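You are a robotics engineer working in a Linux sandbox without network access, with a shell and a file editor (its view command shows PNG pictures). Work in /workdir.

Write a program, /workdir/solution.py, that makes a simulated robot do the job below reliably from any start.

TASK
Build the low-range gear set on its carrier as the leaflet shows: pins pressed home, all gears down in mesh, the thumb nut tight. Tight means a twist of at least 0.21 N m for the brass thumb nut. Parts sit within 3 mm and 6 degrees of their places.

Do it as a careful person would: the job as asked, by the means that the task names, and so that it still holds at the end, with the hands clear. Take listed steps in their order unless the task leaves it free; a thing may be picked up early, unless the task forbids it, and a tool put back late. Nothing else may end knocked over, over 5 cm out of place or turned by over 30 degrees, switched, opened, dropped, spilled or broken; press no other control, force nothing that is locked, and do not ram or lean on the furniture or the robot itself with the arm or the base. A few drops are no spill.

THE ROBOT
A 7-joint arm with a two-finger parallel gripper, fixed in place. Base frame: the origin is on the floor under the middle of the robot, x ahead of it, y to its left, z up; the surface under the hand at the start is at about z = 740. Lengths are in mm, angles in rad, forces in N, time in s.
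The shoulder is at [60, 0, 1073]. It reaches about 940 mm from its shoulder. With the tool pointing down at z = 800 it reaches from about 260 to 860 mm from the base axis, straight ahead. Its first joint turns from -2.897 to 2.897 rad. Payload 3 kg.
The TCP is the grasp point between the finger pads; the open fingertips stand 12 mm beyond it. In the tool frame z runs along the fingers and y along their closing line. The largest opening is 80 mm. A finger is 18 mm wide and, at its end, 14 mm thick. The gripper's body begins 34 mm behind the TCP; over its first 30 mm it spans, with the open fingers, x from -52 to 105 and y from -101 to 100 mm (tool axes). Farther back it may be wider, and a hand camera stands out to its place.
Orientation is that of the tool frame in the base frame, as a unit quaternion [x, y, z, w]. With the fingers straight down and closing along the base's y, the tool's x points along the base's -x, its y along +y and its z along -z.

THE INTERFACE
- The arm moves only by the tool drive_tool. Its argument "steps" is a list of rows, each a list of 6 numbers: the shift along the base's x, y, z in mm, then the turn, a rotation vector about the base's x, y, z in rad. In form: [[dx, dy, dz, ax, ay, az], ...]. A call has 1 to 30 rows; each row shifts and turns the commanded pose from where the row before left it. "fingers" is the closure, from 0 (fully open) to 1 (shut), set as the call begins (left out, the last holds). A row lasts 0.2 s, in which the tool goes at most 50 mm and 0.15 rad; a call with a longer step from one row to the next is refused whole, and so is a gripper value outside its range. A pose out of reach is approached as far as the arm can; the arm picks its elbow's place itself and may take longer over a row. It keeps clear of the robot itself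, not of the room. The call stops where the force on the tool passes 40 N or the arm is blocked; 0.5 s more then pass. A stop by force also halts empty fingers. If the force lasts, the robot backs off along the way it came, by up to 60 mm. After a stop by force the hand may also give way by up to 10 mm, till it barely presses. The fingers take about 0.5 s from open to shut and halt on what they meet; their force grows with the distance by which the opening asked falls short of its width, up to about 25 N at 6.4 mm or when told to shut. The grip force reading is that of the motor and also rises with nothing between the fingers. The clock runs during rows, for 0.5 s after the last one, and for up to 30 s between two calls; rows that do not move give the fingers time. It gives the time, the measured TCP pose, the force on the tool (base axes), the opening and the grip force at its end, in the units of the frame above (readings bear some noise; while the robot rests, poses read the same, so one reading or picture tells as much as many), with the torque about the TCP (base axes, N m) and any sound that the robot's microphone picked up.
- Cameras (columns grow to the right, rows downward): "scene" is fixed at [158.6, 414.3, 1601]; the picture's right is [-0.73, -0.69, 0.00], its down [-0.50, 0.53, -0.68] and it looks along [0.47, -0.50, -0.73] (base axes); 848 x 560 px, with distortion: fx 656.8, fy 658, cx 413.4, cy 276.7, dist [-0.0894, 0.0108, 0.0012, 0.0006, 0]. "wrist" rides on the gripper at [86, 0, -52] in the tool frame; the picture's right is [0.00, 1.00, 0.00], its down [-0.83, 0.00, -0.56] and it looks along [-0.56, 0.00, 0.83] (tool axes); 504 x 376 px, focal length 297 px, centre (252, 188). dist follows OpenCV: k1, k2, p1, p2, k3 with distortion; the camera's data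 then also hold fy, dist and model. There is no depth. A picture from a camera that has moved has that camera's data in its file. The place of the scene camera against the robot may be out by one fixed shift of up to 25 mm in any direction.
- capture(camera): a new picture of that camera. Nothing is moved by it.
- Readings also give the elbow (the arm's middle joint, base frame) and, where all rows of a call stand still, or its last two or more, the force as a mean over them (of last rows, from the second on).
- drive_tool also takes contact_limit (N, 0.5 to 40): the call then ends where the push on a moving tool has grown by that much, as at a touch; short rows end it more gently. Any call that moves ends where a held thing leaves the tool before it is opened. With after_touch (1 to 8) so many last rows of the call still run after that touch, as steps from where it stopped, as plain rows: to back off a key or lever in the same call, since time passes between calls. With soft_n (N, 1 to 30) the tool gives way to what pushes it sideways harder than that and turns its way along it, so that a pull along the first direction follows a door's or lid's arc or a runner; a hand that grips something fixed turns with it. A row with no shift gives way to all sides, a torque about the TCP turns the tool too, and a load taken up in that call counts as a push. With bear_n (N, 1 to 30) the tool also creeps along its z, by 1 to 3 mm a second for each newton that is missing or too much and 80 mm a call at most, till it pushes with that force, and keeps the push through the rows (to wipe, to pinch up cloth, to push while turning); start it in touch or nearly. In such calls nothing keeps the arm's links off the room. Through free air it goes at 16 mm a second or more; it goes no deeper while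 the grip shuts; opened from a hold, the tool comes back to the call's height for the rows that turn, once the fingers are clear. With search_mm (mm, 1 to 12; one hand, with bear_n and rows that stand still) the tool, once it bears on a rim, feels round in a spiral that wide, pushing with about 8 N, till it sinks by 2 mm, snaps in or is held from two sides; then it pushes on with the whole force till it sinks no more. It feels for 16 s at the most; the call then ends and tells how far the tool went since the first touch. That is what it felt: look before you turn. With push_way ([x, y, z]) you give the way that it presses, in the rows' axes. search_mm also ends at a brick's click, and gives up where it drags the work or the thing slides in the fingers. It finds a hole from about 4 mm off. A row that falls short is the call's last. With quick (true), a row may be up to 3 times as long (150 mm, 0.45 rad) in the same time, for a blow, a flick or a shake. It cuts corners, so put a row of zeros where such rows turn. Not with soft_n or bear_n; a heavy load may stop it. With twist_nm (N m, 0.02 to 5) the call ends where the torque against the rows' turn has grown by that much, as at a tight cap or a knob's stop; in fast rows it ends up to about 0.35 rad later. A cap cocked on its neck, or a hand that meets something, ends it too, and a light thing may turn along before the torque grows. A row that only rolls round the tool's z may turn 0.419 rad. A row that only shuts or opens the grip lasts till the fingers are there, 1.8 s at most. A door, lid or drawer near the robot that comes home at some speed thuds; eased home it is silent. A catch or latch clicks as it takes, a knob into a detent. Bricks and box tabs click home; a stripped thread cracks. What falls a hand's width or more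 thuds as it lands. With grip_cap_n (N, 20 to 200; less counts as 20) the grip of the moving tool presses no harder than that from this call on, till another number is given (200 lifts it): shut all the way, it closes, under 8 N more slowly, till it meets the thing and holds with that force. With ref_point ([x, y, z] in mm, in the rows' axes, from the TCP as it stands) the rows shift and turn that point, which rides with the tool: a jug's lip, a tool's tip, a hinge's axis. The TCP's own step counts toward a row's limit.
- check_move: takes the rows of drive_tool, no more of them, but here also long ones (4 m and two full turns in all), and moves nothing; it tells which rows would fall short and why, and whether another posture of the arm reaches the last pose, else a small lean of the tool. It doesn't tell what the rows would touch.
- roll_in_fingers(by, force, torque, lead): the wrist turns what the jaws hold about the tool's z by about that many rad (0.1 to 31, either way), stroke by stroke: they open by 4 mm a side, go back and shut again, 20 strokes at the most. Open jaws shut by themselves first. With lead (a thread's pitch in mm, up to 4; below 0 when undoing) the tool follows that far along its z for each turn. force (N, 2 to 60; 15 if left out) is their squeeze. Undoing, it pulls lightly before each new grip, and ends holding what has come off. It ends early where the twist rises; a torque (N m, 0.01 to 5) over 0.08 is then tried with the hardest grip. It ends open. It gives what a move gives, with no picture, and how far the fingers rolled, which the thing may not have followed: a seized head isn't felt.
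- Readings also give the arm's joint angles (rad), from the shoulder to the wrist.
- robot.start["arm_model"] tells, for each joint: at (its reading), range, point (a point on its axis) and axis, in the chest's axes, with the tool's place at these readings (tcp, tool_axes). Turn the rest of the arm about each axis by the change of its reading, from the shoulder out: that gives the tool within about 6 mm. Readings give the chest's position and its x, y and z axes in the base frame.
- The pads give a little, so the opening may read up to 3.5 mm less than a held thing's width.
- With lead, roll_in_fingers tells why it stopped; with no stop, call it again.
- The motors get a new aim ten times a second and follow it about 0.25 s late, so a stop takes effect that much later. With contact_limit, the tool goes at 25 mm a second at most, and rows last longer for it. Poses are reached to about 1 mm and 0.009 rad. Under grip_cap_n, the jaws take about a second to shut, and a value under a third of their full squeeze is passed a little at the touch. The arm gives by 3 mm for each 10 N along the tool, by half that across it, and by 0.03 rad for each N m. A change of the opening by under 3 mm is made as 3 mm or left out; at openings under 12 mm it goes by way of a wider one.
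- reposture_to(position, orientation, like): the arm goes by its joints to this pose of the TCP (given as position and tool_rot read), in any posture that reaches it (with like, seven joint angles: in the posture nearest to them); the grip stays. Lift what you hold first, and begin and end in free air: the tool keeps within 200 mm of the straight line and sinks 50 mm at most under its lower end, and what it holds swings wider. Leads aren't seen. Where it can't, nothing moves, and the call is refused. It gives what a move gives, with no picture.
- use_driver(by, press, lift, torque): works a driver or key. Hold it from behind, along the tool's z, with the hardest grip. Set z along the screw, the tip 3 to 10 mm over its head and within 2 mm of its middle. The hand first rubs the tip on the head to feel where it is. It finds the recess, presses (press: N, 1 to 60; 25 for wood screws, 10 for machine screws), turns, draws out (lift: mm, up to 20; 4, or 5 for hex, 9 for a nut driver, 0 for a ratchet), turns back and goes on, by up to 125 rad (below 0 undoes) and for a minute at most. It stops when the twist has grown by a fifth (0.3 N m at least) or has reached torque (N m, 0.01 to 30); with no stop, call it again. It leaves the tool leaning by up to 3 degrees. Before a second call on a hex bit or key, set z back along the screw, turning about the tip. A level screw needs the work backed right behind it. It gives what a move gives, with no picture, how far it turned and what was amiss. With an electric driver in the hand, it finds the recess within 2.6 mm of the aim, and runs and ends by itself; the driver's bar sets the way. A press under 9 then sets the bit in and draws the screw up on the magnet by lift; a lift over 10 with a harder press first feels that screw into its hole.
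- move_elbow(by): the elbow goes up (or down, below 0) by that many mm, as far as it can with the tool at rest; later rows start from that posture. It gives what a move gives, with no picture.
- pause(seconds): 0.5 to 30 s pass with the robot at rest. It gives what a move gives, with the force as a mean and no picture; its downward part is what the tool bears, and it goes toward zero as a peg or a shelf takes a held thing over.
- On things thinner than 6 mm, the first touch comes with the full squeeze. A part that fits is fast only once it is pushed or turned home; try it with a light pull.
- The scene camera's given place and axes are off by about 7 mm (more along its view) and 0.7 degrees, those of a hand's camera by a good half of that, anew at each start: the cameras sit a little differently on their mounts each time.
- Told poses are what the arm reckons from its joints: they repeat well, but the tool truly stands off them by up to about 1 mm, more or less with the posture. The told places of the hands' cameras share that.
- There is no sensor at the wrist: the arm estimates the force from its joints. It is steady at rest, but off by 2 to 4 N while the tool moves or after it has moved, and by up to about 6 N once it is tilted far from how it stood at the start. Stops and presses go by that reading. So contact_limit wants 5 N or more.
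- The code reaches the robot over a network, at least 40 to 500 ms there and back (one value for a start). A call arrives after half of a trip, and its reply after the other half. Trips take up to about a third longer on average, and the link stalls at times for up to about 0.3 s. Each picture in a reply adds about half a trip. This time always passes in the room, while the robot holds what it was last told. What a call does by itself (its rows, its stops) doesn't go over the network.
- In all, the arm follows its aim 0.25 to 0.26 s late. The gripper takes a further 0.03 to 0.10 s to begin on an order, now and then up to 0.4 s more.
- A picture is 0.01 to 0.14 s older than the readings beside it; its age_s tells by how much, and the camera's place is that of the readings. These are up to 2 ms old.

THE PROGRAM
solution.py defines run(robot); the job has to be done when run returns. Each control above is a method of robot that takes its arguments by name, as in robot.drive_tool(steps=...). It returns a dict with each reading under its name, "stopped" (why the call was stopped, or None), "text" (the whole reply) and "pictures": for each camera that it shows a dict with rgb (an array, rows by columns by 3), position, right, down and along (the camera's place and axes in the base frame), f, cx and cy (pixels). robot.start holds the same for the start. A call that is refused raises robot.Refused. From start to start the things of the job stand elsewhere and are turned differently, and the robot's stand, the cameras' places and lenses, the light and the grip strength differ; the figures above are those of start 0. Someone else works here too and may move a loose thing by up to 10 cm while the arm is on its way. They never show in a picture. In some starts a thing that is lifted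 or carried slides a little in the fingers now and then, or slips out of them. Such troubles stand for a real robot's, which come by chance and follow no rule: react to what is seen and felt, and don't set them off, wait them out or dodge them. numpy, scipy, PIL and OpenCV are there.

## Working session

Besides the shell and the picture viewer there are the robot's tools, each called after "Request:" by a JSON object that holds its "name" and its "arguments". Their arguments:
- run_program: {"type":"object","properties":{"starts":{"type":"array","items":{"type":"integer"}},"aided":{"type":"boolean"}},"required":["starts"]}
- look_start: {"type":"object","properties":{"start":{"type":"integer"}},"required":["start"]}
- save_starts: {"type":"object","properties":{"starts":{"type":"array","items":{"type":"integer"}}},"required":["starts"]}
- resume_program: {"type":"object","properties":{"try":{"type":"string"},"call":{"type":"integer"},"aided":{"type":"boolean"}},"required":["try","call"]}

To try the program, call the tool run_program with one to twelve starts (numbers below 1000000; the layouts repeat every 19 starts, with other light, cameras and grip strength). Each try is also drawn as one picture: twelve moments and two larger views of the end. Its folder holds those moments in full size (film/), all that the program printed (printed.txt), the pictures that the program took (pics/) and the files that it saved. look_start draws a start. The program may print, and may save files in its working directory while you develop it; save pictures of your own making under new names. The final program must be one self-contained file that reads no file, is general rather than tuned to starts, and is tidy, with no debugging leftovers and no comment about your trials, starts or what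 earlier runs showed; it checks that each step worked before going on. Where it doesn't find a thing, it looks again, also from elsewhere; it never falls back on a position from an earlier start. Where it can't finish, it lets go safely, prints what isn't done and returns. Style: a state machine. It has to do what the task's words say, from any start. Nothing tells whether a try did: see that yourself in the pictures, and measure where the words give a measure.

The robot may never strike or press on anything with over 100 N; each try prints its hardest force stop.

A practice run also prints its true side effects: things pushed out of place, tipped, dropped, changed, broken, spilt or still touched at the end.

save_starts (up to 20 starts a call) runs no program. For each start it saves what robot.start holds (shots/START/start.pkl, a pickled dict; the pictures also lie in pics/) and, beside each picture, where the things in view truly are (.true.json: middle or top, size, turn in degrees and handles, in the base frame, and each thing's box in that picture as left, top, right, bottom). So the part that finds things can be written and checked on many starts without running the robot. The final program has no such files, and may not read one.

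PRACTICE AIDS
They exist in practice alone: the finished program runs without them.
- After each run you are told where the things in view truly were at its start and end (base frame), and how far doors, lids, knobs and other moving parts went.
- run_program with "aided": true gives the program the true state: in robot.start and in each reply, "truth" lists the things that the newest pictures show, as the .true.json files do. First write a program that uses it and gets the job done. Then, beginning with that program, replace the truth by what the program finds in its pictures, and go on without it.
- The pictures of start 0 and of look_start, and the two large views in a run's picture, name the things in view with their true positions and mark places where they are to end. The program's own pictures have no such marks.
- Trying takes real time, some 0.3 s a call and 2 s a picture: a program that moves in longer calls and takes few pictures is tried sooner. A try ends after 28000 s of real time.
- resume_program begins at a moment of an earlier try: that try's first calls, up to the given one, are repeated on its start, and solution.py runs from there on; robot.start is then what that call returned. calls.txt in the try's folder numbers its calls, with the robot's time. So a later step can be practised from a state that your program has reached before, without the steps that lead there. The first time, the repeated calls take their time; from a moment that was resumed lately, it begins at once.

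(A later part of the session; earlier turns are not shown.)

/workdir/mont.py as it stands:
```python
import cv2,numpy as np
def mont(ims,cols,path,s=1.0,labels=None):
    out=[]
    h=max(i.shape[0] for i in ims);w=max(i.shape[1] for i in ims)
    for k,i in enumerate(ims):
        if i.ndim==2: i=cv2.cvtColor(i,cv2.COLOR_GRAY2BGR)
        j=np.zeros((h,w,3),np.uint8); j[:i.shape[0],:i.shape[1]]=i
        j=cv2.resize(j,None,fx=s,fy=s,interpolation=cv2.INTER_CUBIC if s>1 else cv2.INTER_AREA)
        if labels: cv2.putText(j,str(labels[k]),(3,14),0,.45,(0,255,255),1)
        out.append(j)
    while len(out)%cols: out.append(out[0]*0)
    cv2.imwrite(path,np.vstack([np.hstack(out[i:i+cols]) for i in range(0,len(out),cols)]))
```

View /workdir/v/a.png

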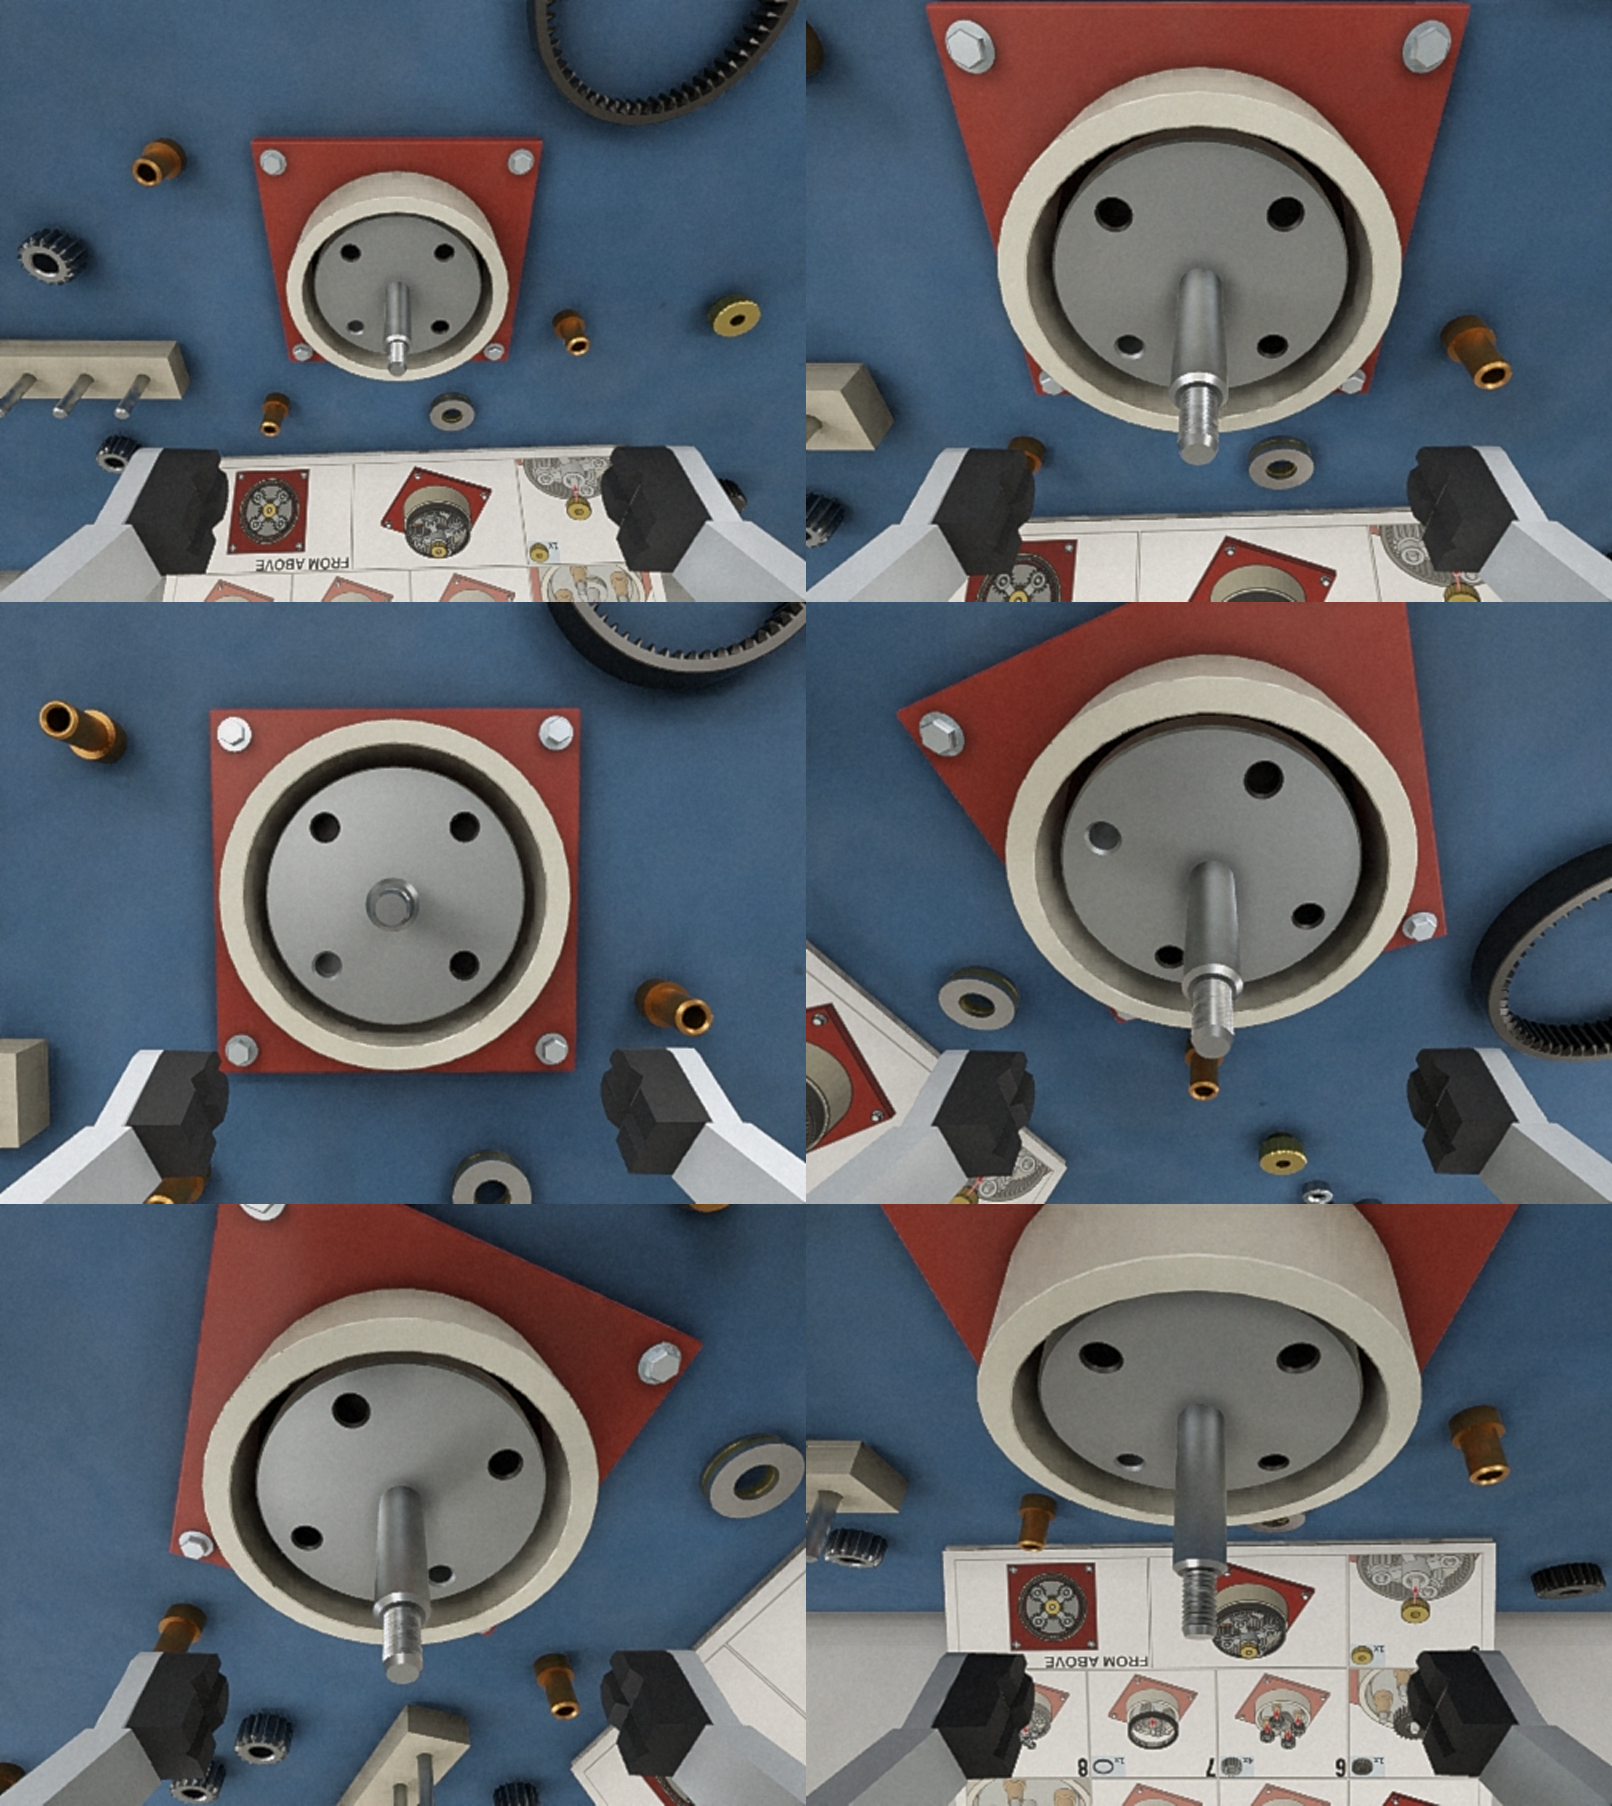

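View /workdir/v/b.png

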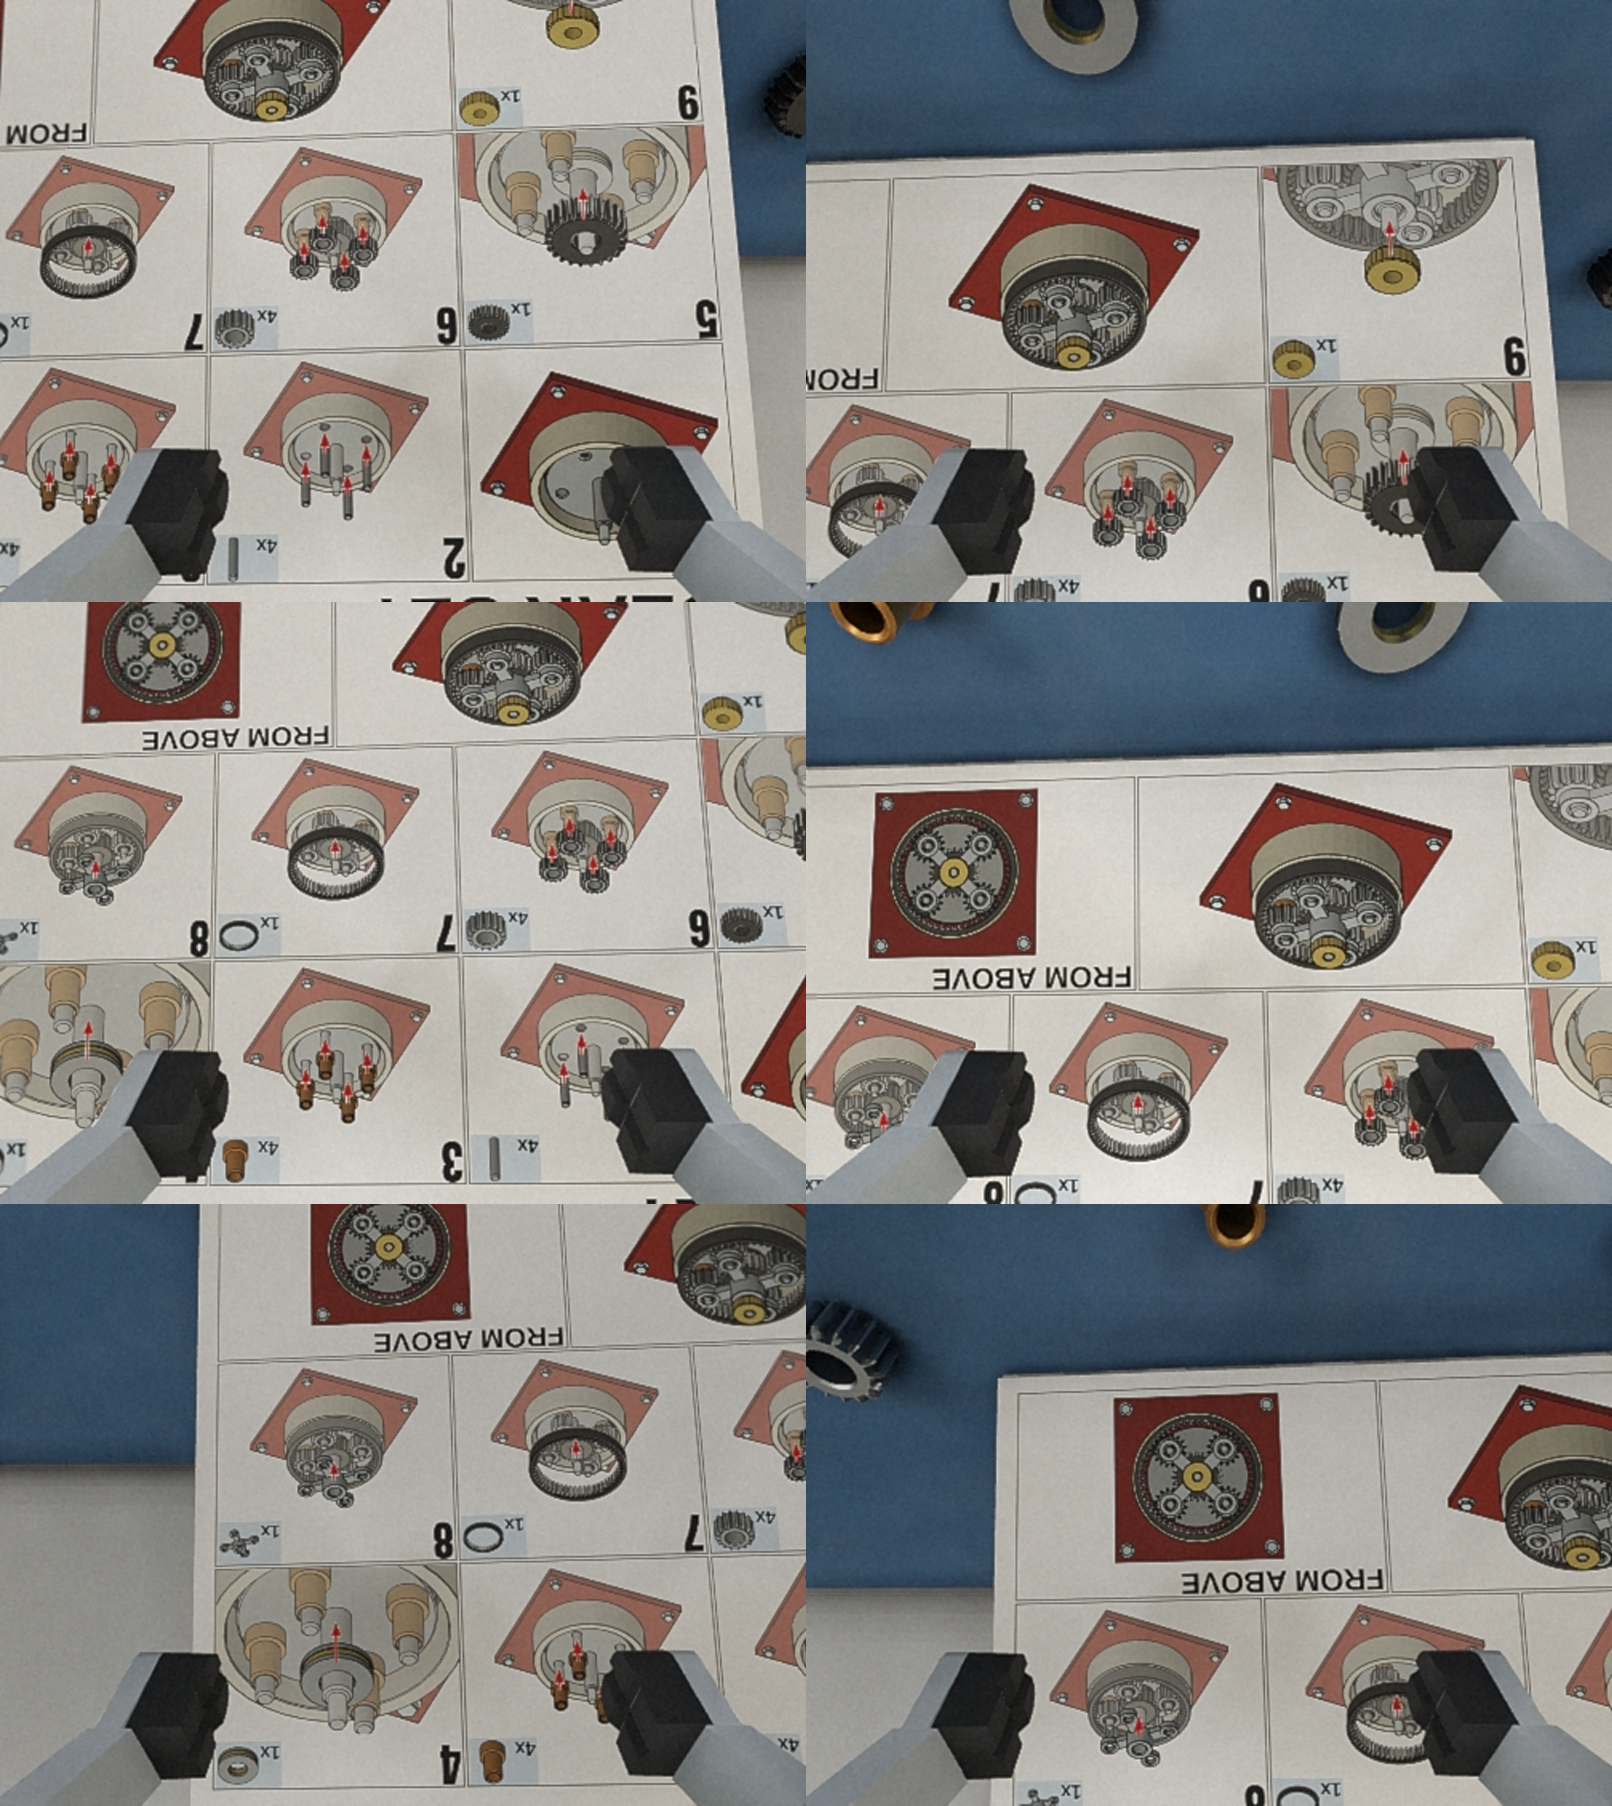

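View /workdir/v/c.png

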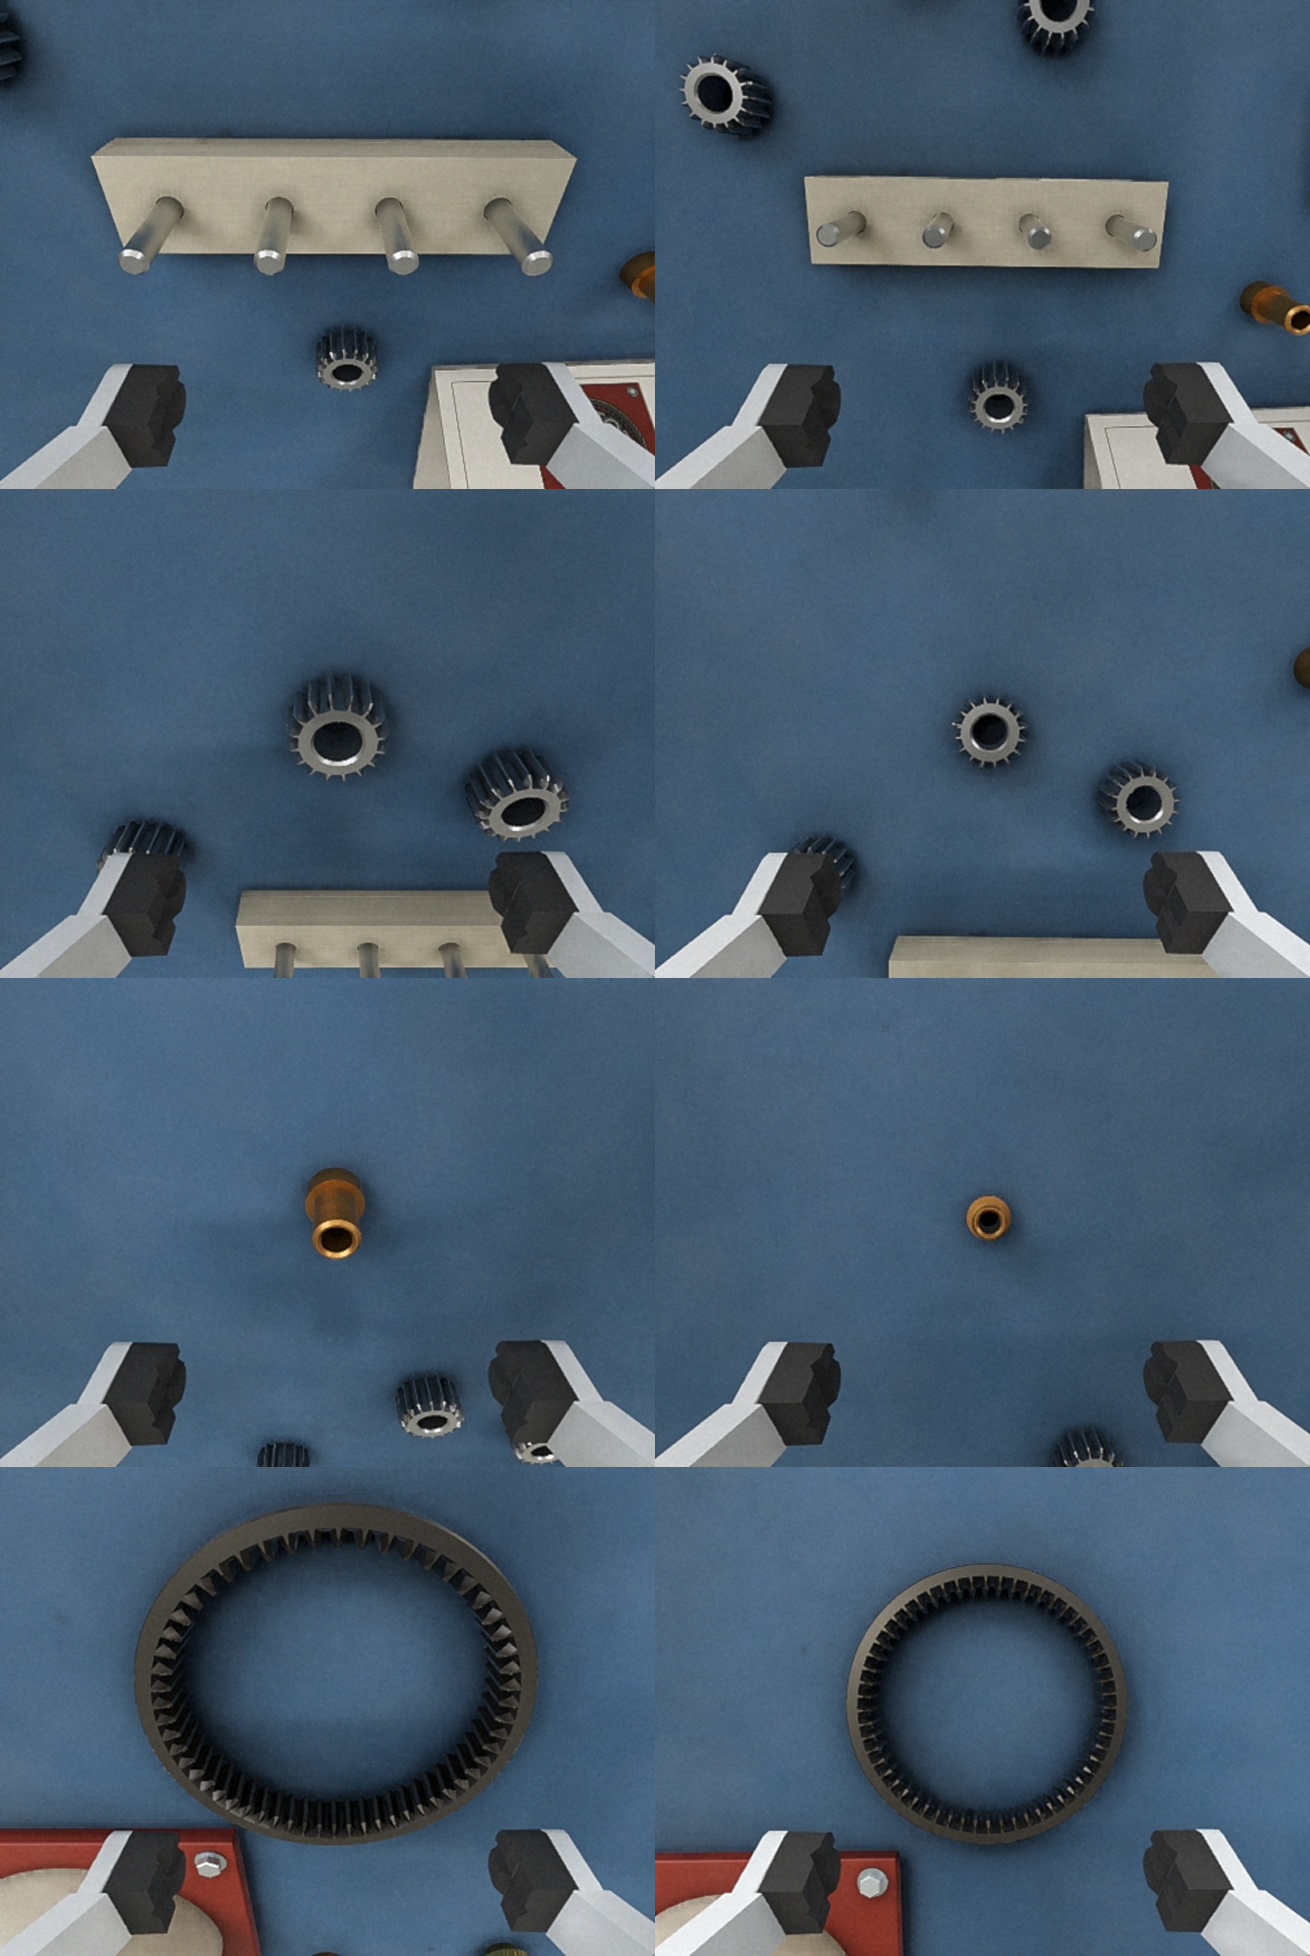

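View /workdir/v/d.png

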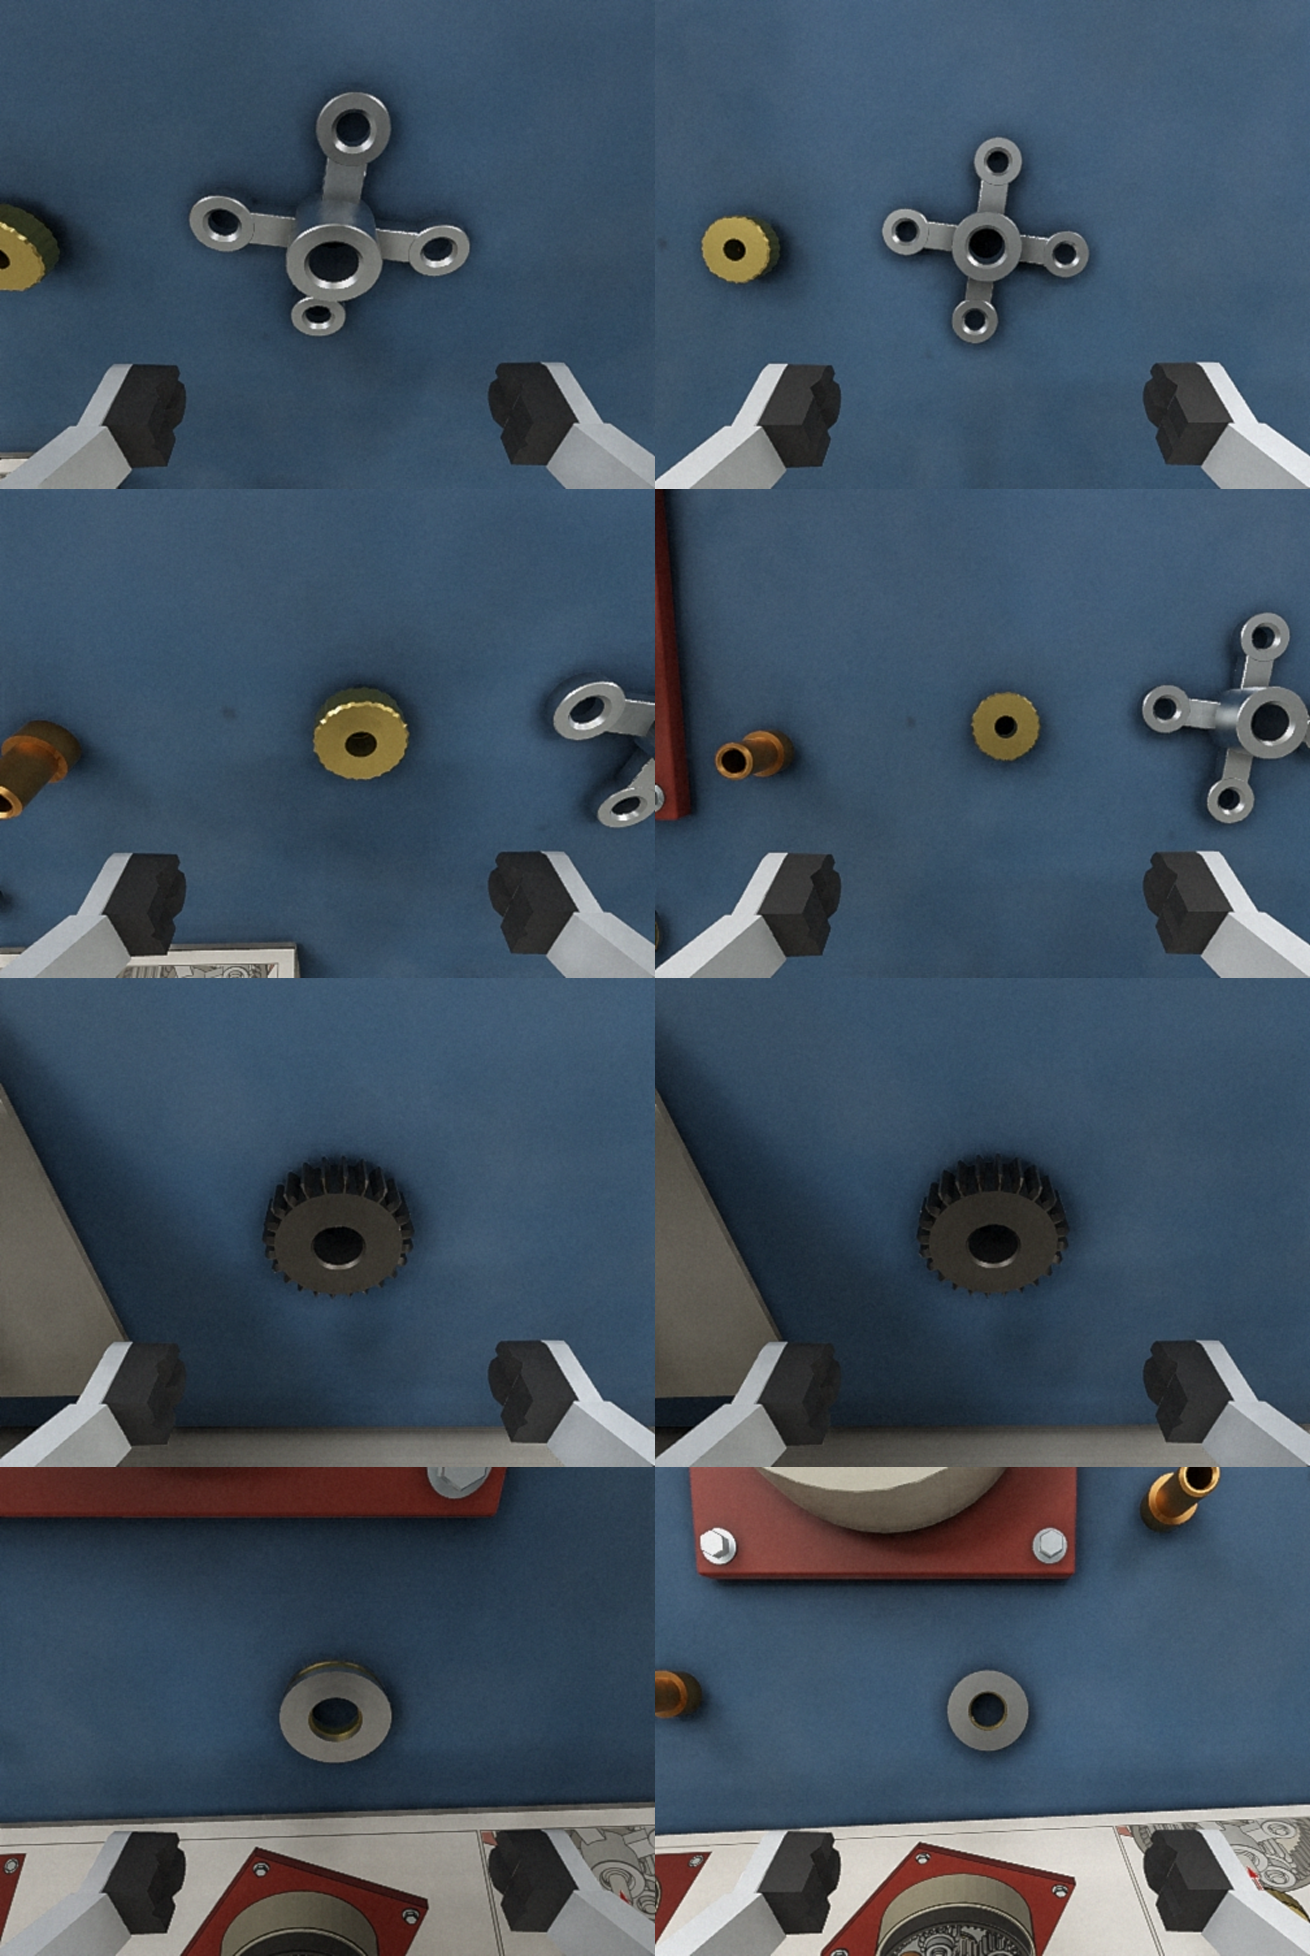

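```bash
cd /workdir; cat > m1.py <<'E'
import numpy as np, cv2, pickle
from scipy.spatial.transform import Rotation as Rot
from scipy.optimize import least_squares
from scipy.ndimage import map_coordinates, gaussian_filter1d
from mont import mont
np.set_printoptions(precision=2,suppress=True,linewidth=150)
L=pickle.load(open('runs/002_start0/log.pkl','rb'))
P=[t['pictures']['wrist'] for n,t in L]
def pose(c,d):
    R=np.stack([c['right'],c['down'],c['along']],1)
    return R@Rot.from_rotvec(d[3:6]/1000).as_matrix(), c['position']+R@d[:3]
def proj(c,d,X):
    R,p=pose(c,d); q=(X-p)@R
    return q[...,:2]/q[...,2:]*(c['f']+(d[6] if len(d)>6 else 0))+[c['cx']-.5,c['cy']-.5]
def circ(c,r,z,n=72):
    a=np.arange(n)*2*np.pi/n; u=np.stack([np.cos(a),np.sin(a),0*a],1)
    return np.r_[c[:2],z]+r*u,u
# hand points from the montage (scale 1.6)
def m(k,x,y): return ((x-806*(k%2)+.5)/1.6-.5,(y-602*(k//2)+.5)/1.6-.5)
obs={'h0':[(0,351,252),(1,1113,214),(2,325,828),(3,1263,779),(5,1101,1357)],'h1':[(0,444,252),(1,1285,214),(2,464,827),(3,1308,916),(4,351,1410),(5,1298,1357)],
'h2':[(0,440,327),(1,1272,345),(2,464,965),(3,1170,957),(4,505,1464),(5,1273,1462)],'h3':[(0,356,327),(1,1129,345),(2,327,965),(3,1103,836),(5,1130,1462)],
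'top':[(0,397,368),(1,1199,449),(2,391,905),(3,1212,1043),(4,402,1668)],
'c0':[(0,251,140),(1,927,8),(2,210,709),(4,171,1552)],'c1':[(0,543,142),(1,1470,8),(2,580,709)]}
obs['h0']=[(0,351,252),(1,1113,214),(2,325,828),(3,1263,779),(4,306,1538),(5,1101,1357)]
N=list(obs)
def f(x):
    r=[x[:3]/4,x[3:6]/7]
    for i,n in enumerate(N):
        for k,u,v in obs[n]: r.append(proj(P[k],x[:6],x[6+3*i:9+3*i])-m(k,u,v))
    return np.concatenate(r)
if __name__=='__main__':
  s=least_squares(f,np.r_[np.zeros(6),np.tile([560,-125,785.],len(N))],loss='soft_l1')
  print(s.x[:6],np.abs(s.fun).max(),s.fun.std())
  for i,n in enumerate(N): print(n,s.x[6+3*i:9+3*i])
E
python3 m1.py
```

```text
[-2.76  1.13  0.62 -2.83  3.25 -0.82] 1.2223656680938433 0.41139709917797146
h0 [ 531.55 -159.43  779.58]
h1 [ 531.33 -102.26  779.52]
h2 [ 588.33 -102.11  779.63]
h3 [ 588.54 -159.22  779.33]
top [ 559.78 -130.36  852.43]
c0 [ 474.41 -217.1   749.63]
c1 [473.98 -45.09 750.02]
```

```bash
cd /workdir; cat > m2.py <<'E'
from m1 import *
def edges(c,d,X,T,U,w,col):
    q=proj(c,d,X); t=proj(c,d,X+.1*T)-q; n=np.stack([t[:,1],-t[:,0]],1); n/=np.linalg.norm(n,axis=1)[:,None]
    n*=np.sign(((proj(c,d,X+.1*U)-q)*n).sum(1))[:,None]
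    s=np.arange(-w-2,w+2.01,.25); S=q[:,None]+s[None,:,None]*n[:,None]
    g=c['rgb'].astype(float)@np.array(col,float)
    pr=map_coordinates(g,[S[...,1],S[...,0]],order=1,mode='nearest')
    gr=gaussian_filter1d(pr,2.5,axis=1,order=1)[:,8:-8]*4; s=s[8:-8]
    k=gr.argmax(1); ok=(k>0)&(k<len(s)-1)&(gr.max(1)>6)&(q[:,0]>3)&(q[:,0]<500)&(q[:,1]>3)&(q[:,1]<372)
    k=np.clip(k,1,len(s)-2); i=np.arange(len(k)); a,b,e=gr[i,k-1],gr[i,k],gr[i,k+1]
    off=s[k]+.25*.5*(a-e)/np.minimum(a-2*b+e,-1e-6)
    return q+off[:,None]*n,n,ok
G=np.ones(3)/3
names='cx cy yaw zr ri ro zd rd rp rh zp hp'.split()
def model(x):
    cx,cy,yaw,zr,ri,ro,zd,rd,rp,rh,zp,hp=x; out=[]; C=np.array([cx,cy])
    def add(c,r,z,n,col):
        X,U=circ(c,r,z,n); out.append((X,np.cross([0,0,1],U),U,col))
    add(C,ri,zr,120,G); add(C,ro,zr,120,-G); add(C,rd,zd,120,-G)
    for k in range(4):
        a=yaw+np.pi/4+k*np.pi/2; add(C+rp*np.array([np.cos(a),np.sin(a)]),rh,zd,30,-G)
        a=yaw+k*np.pi/2; u=np.array([np.cos(a),np.sin(a),0]); t=np.cross([0,0,1],u)
        X=np.r_[C,zp]+hp*u+np.linspace(-80,80,30)[:,None]*t; out.append((X,X*0+t,X*0+u,[-1,0,1]))
    return out
x=np.r_[-2.76,1.13,.62,-2.8,3.25,-.8,0,560,-130.7,0.003,790,60,69,780,54,40,6.3,750,86]
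for w in (5,3,2,2,1.5):
    E=[]
    for k in range(6):
        for j,(X,T,U,col) in enumerate(model(x[7:])):
            q,n,ok=edges(P[k],x[:7],X,T,U,w,col)
            facing=((pose(P[k],x[:7])[1]-X)*U).sum(1)>0
            if j>2 and j%2==0: ok&=~facing
            E.append((k,j,q,n,ok))
    def f(x):
        M=model(x[7:]); return np.concatenate([((proj(P[k],x[:7],M[j][0])-q)*n).sum(1)[ok] for k,j,q,n,ok in E]+[x[:3]/4,x[3:6]/7])
    s=least_squares(f,x,loss='cauchy',f_scale=.3); x=s.x
    print(x[:7],dict(zip(names,x[7:].round(3).tolist())),np.median(abs(s.fun)))
ims=[]
for k in range(6):
    im=cv2.resize(P[k]['rgb'][...,::-1],None,fx=3,fy=3,interpolation=cv2.INTER_CUBIC)
    for X,*_ in model(x[7:]):
        for u in proj(P[k],x[:7],X): cv2.circle(im,tuple((u*3+1).round().astype(int).tolist()),1,(0,255,0),-1)
    ims.append(im[50:950,300:1200])
mont([ims[1],ims[2]],2,'v/a.png')
np.save('d0.npy',x)
E
python3 m2.py
```

```text
[-3.04  0.71  2.1  -4.24  5.59 -0.23 -0.1 ] {'cx': 559.872, 'cy': -130.652, 'yaw': 0.004, 'zr': 789.436, 'ri': 58.824, 'ro': 68.042, 'zd': 779.998, 'rd': 52.219, 'rp': 39.82, 'rh': 6.444, 'zp': 748.966, 'hp': 86.032} 0.2192277127340993
[-3.05  0.68  2.05 -4.35  5.64 -0.15  0.08] {'cx': 559.863, 'cy': -130.653, 'yaw': 0.004, 'zr': 789.434, 'ri': 58.808, 'ro': 68.011, 'zd': 780.026, 'rd': 52.176, 'rp': 39.895, 'rh': 6.373, 'zp': 749.035, 'hp': 85.971} 0.21405518334984006
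[-3.06  0.68  2.02 -4.37  5.69 -0.13  0.13] {'cx': 559.859, 'cy': -130.649, 'yaw': 0.004, 'zr': 789.434, 'ri': 58.811, 'ro': 68.012, 'zd': 780.045, 'rd': 52.158, 'rp': 39.991, 'rh': 6.302, 'zp': 749.04, 'hp': 85.965} 0.21037618814848696
[-3.06  0.68  2.01 -4.38  5.69 -0.14  0.14] {'cx': 559.859, 'cy': -130.648, 'yaw': 0.004, 'zr': 789.434, 'ri': 58.811, 'ro': 68.011, 'zd': 780.048, 'rd': 52.156, 'rp': 40.009, 'rh': 6.29, 'zp': 749.042, 'hp': 85.964} 0.20962592421138085
[-3.07  0.68  1.99 -4.36  5.72 -0.08  0.17] {'cx': 559.855, 'cy': -130.648, 'yaw': 0.004, 'zr': 789.433, 'ri': 58.811, 'ro': 68.01, 'zd': 780.059, 'rd': 52.143, 'rp': 40.016, 'rh': 6.284, 'zp': 749.056, 'hp': 85.956} 0.20530545678714404
```

View /workdir/v/a.png

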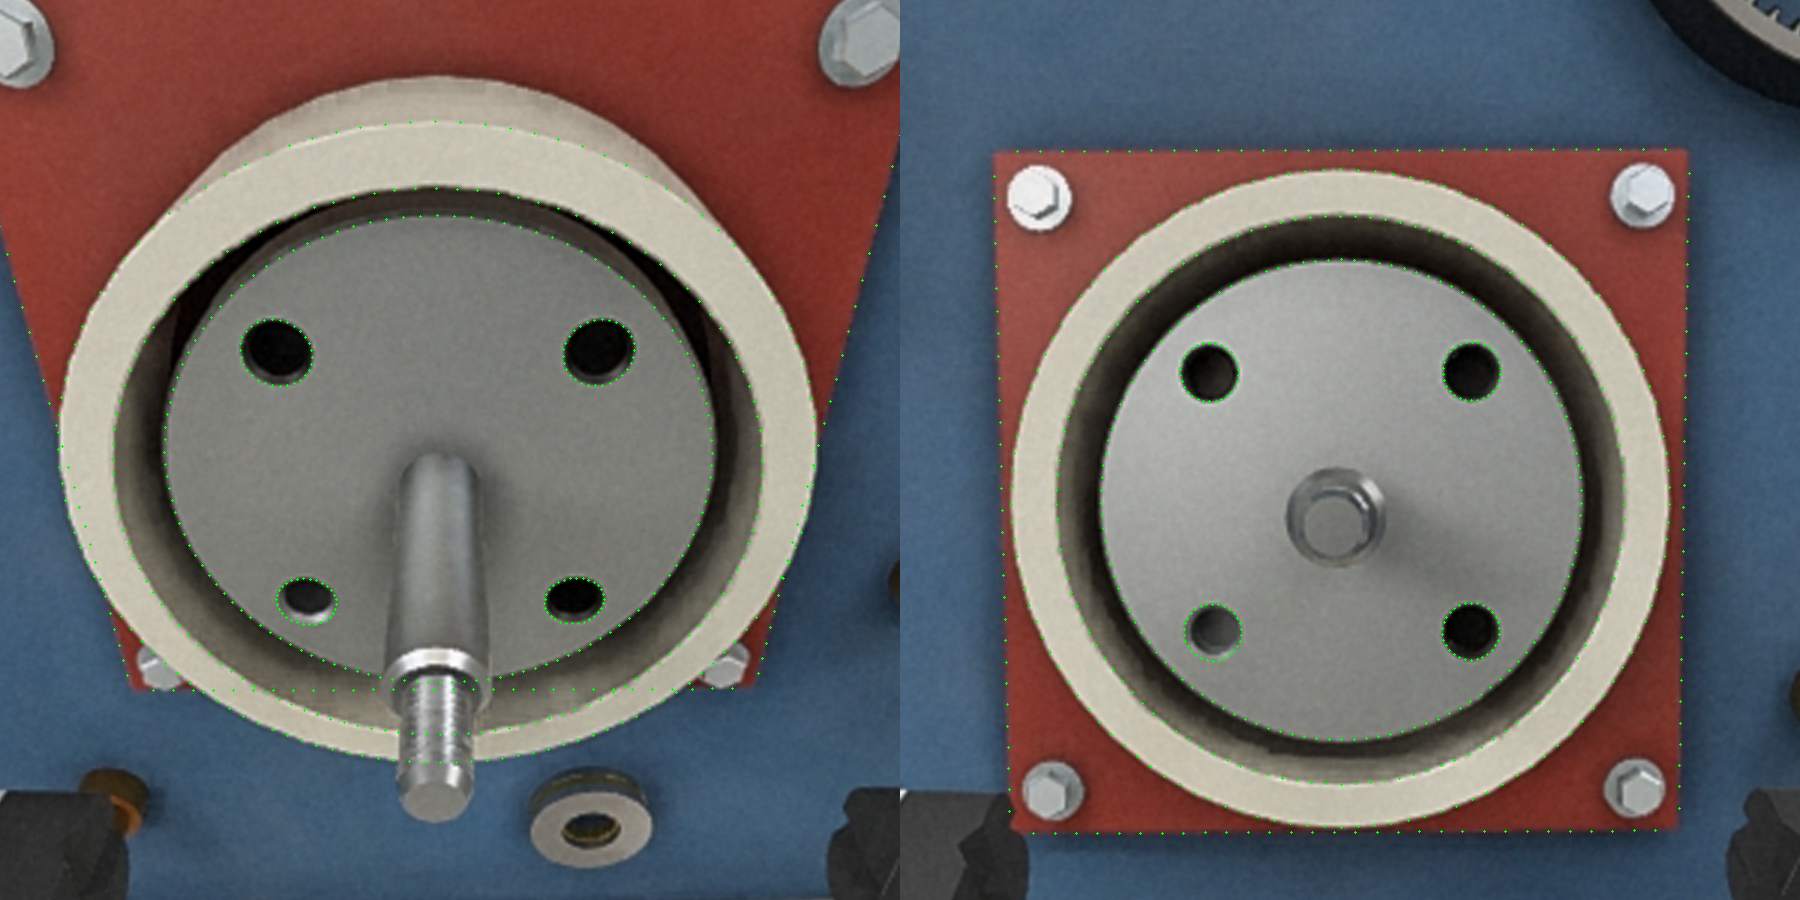

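```bash
cd /workdir; cat > m3.py <<'E'
from m1 import *
d=np.load('d0.npy')[:7]
N=[n for n,t in L]
def ortho(c,ctr,z,h,s):
    g=np.arange(-h,h,1/s); X=np.stack(np.broadcast_arrays(ctr[0]+g[:,None],ctr[1]+g[None,:],z),-1)
    q=proj(c,d,X).astype(np.float32); im=cv2.remap(c['rgb'][...,::-1],q[...,0],q[...,1],cv2.INTER_CUBIC)
    for r in range(-h,h,1):
        k=int((r+h)*s); l=8 if r%5==0 else 3
        cv2.line(im,(k,int(h*s)-l),(k,int(h*s)),(0,255,0)); cv2.line(im,(int(h*s)-l,k),(int(h*s),k),(0,255,0))
    return im
def side(c,ctr,z0,h,s):
    R,p=pose(c,d); u=np.r_[ctr,0]-p; u[2]=0; u/=np.linalg.norm(u); t=np.cross(u,[0,0,1])
    g=np.arange(-h,h,1/s); X=np.r_[ctr,z0]+g[None,:,None]*t-g[:,None,None]*np.array([0,0,1.])
    q=proj(c,d,X).astype(np.float32); im=cv2.remap(c['rgb'][...,::-1],q[...,0],q[...,1],cv2.INTER_CUBIC)
    for r in range(-h,h,1):
        k=int((r+h)*s); l=8 if r%5==0 else 3
        cv2.line(im,(k,int(h*s)-l),(k,int(h*s)),(0,255,0)); cv2.line(im,(int(h*s)-l,k),(int(h*s),k),(0,255,0))
    return im
g=lambda n:P[N.index(n)]
ims=[ortho(g('planet'),(517,-435),760,20,10),ortho(g('bush'),(381,-489),772,20,10),ortho(g('bush'),(381,-489),750,20,10),ortho(g('bear'),(709,-84),750,20,10),
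ortho(g('nut'),(601,117),756,20,10),ortho(g('sun'),(836,193),760,28,7),ortho(g('cross'),(599,235),764,20,10),ortho(g('crosstop'),(599,235),746,55,3.6),
ortho(g('ring'),(398,2),760,68,2.9),ortho(g('pin'),(653,-373),797,20,10),ortho(g('pin'),(653,-395),762,100,2),side(g('cside'),(559.86,-130.65),820,40,5)]
mont(ims,4,'v/a.png')
E
python3 m3.py
```

```text
(no output)
```

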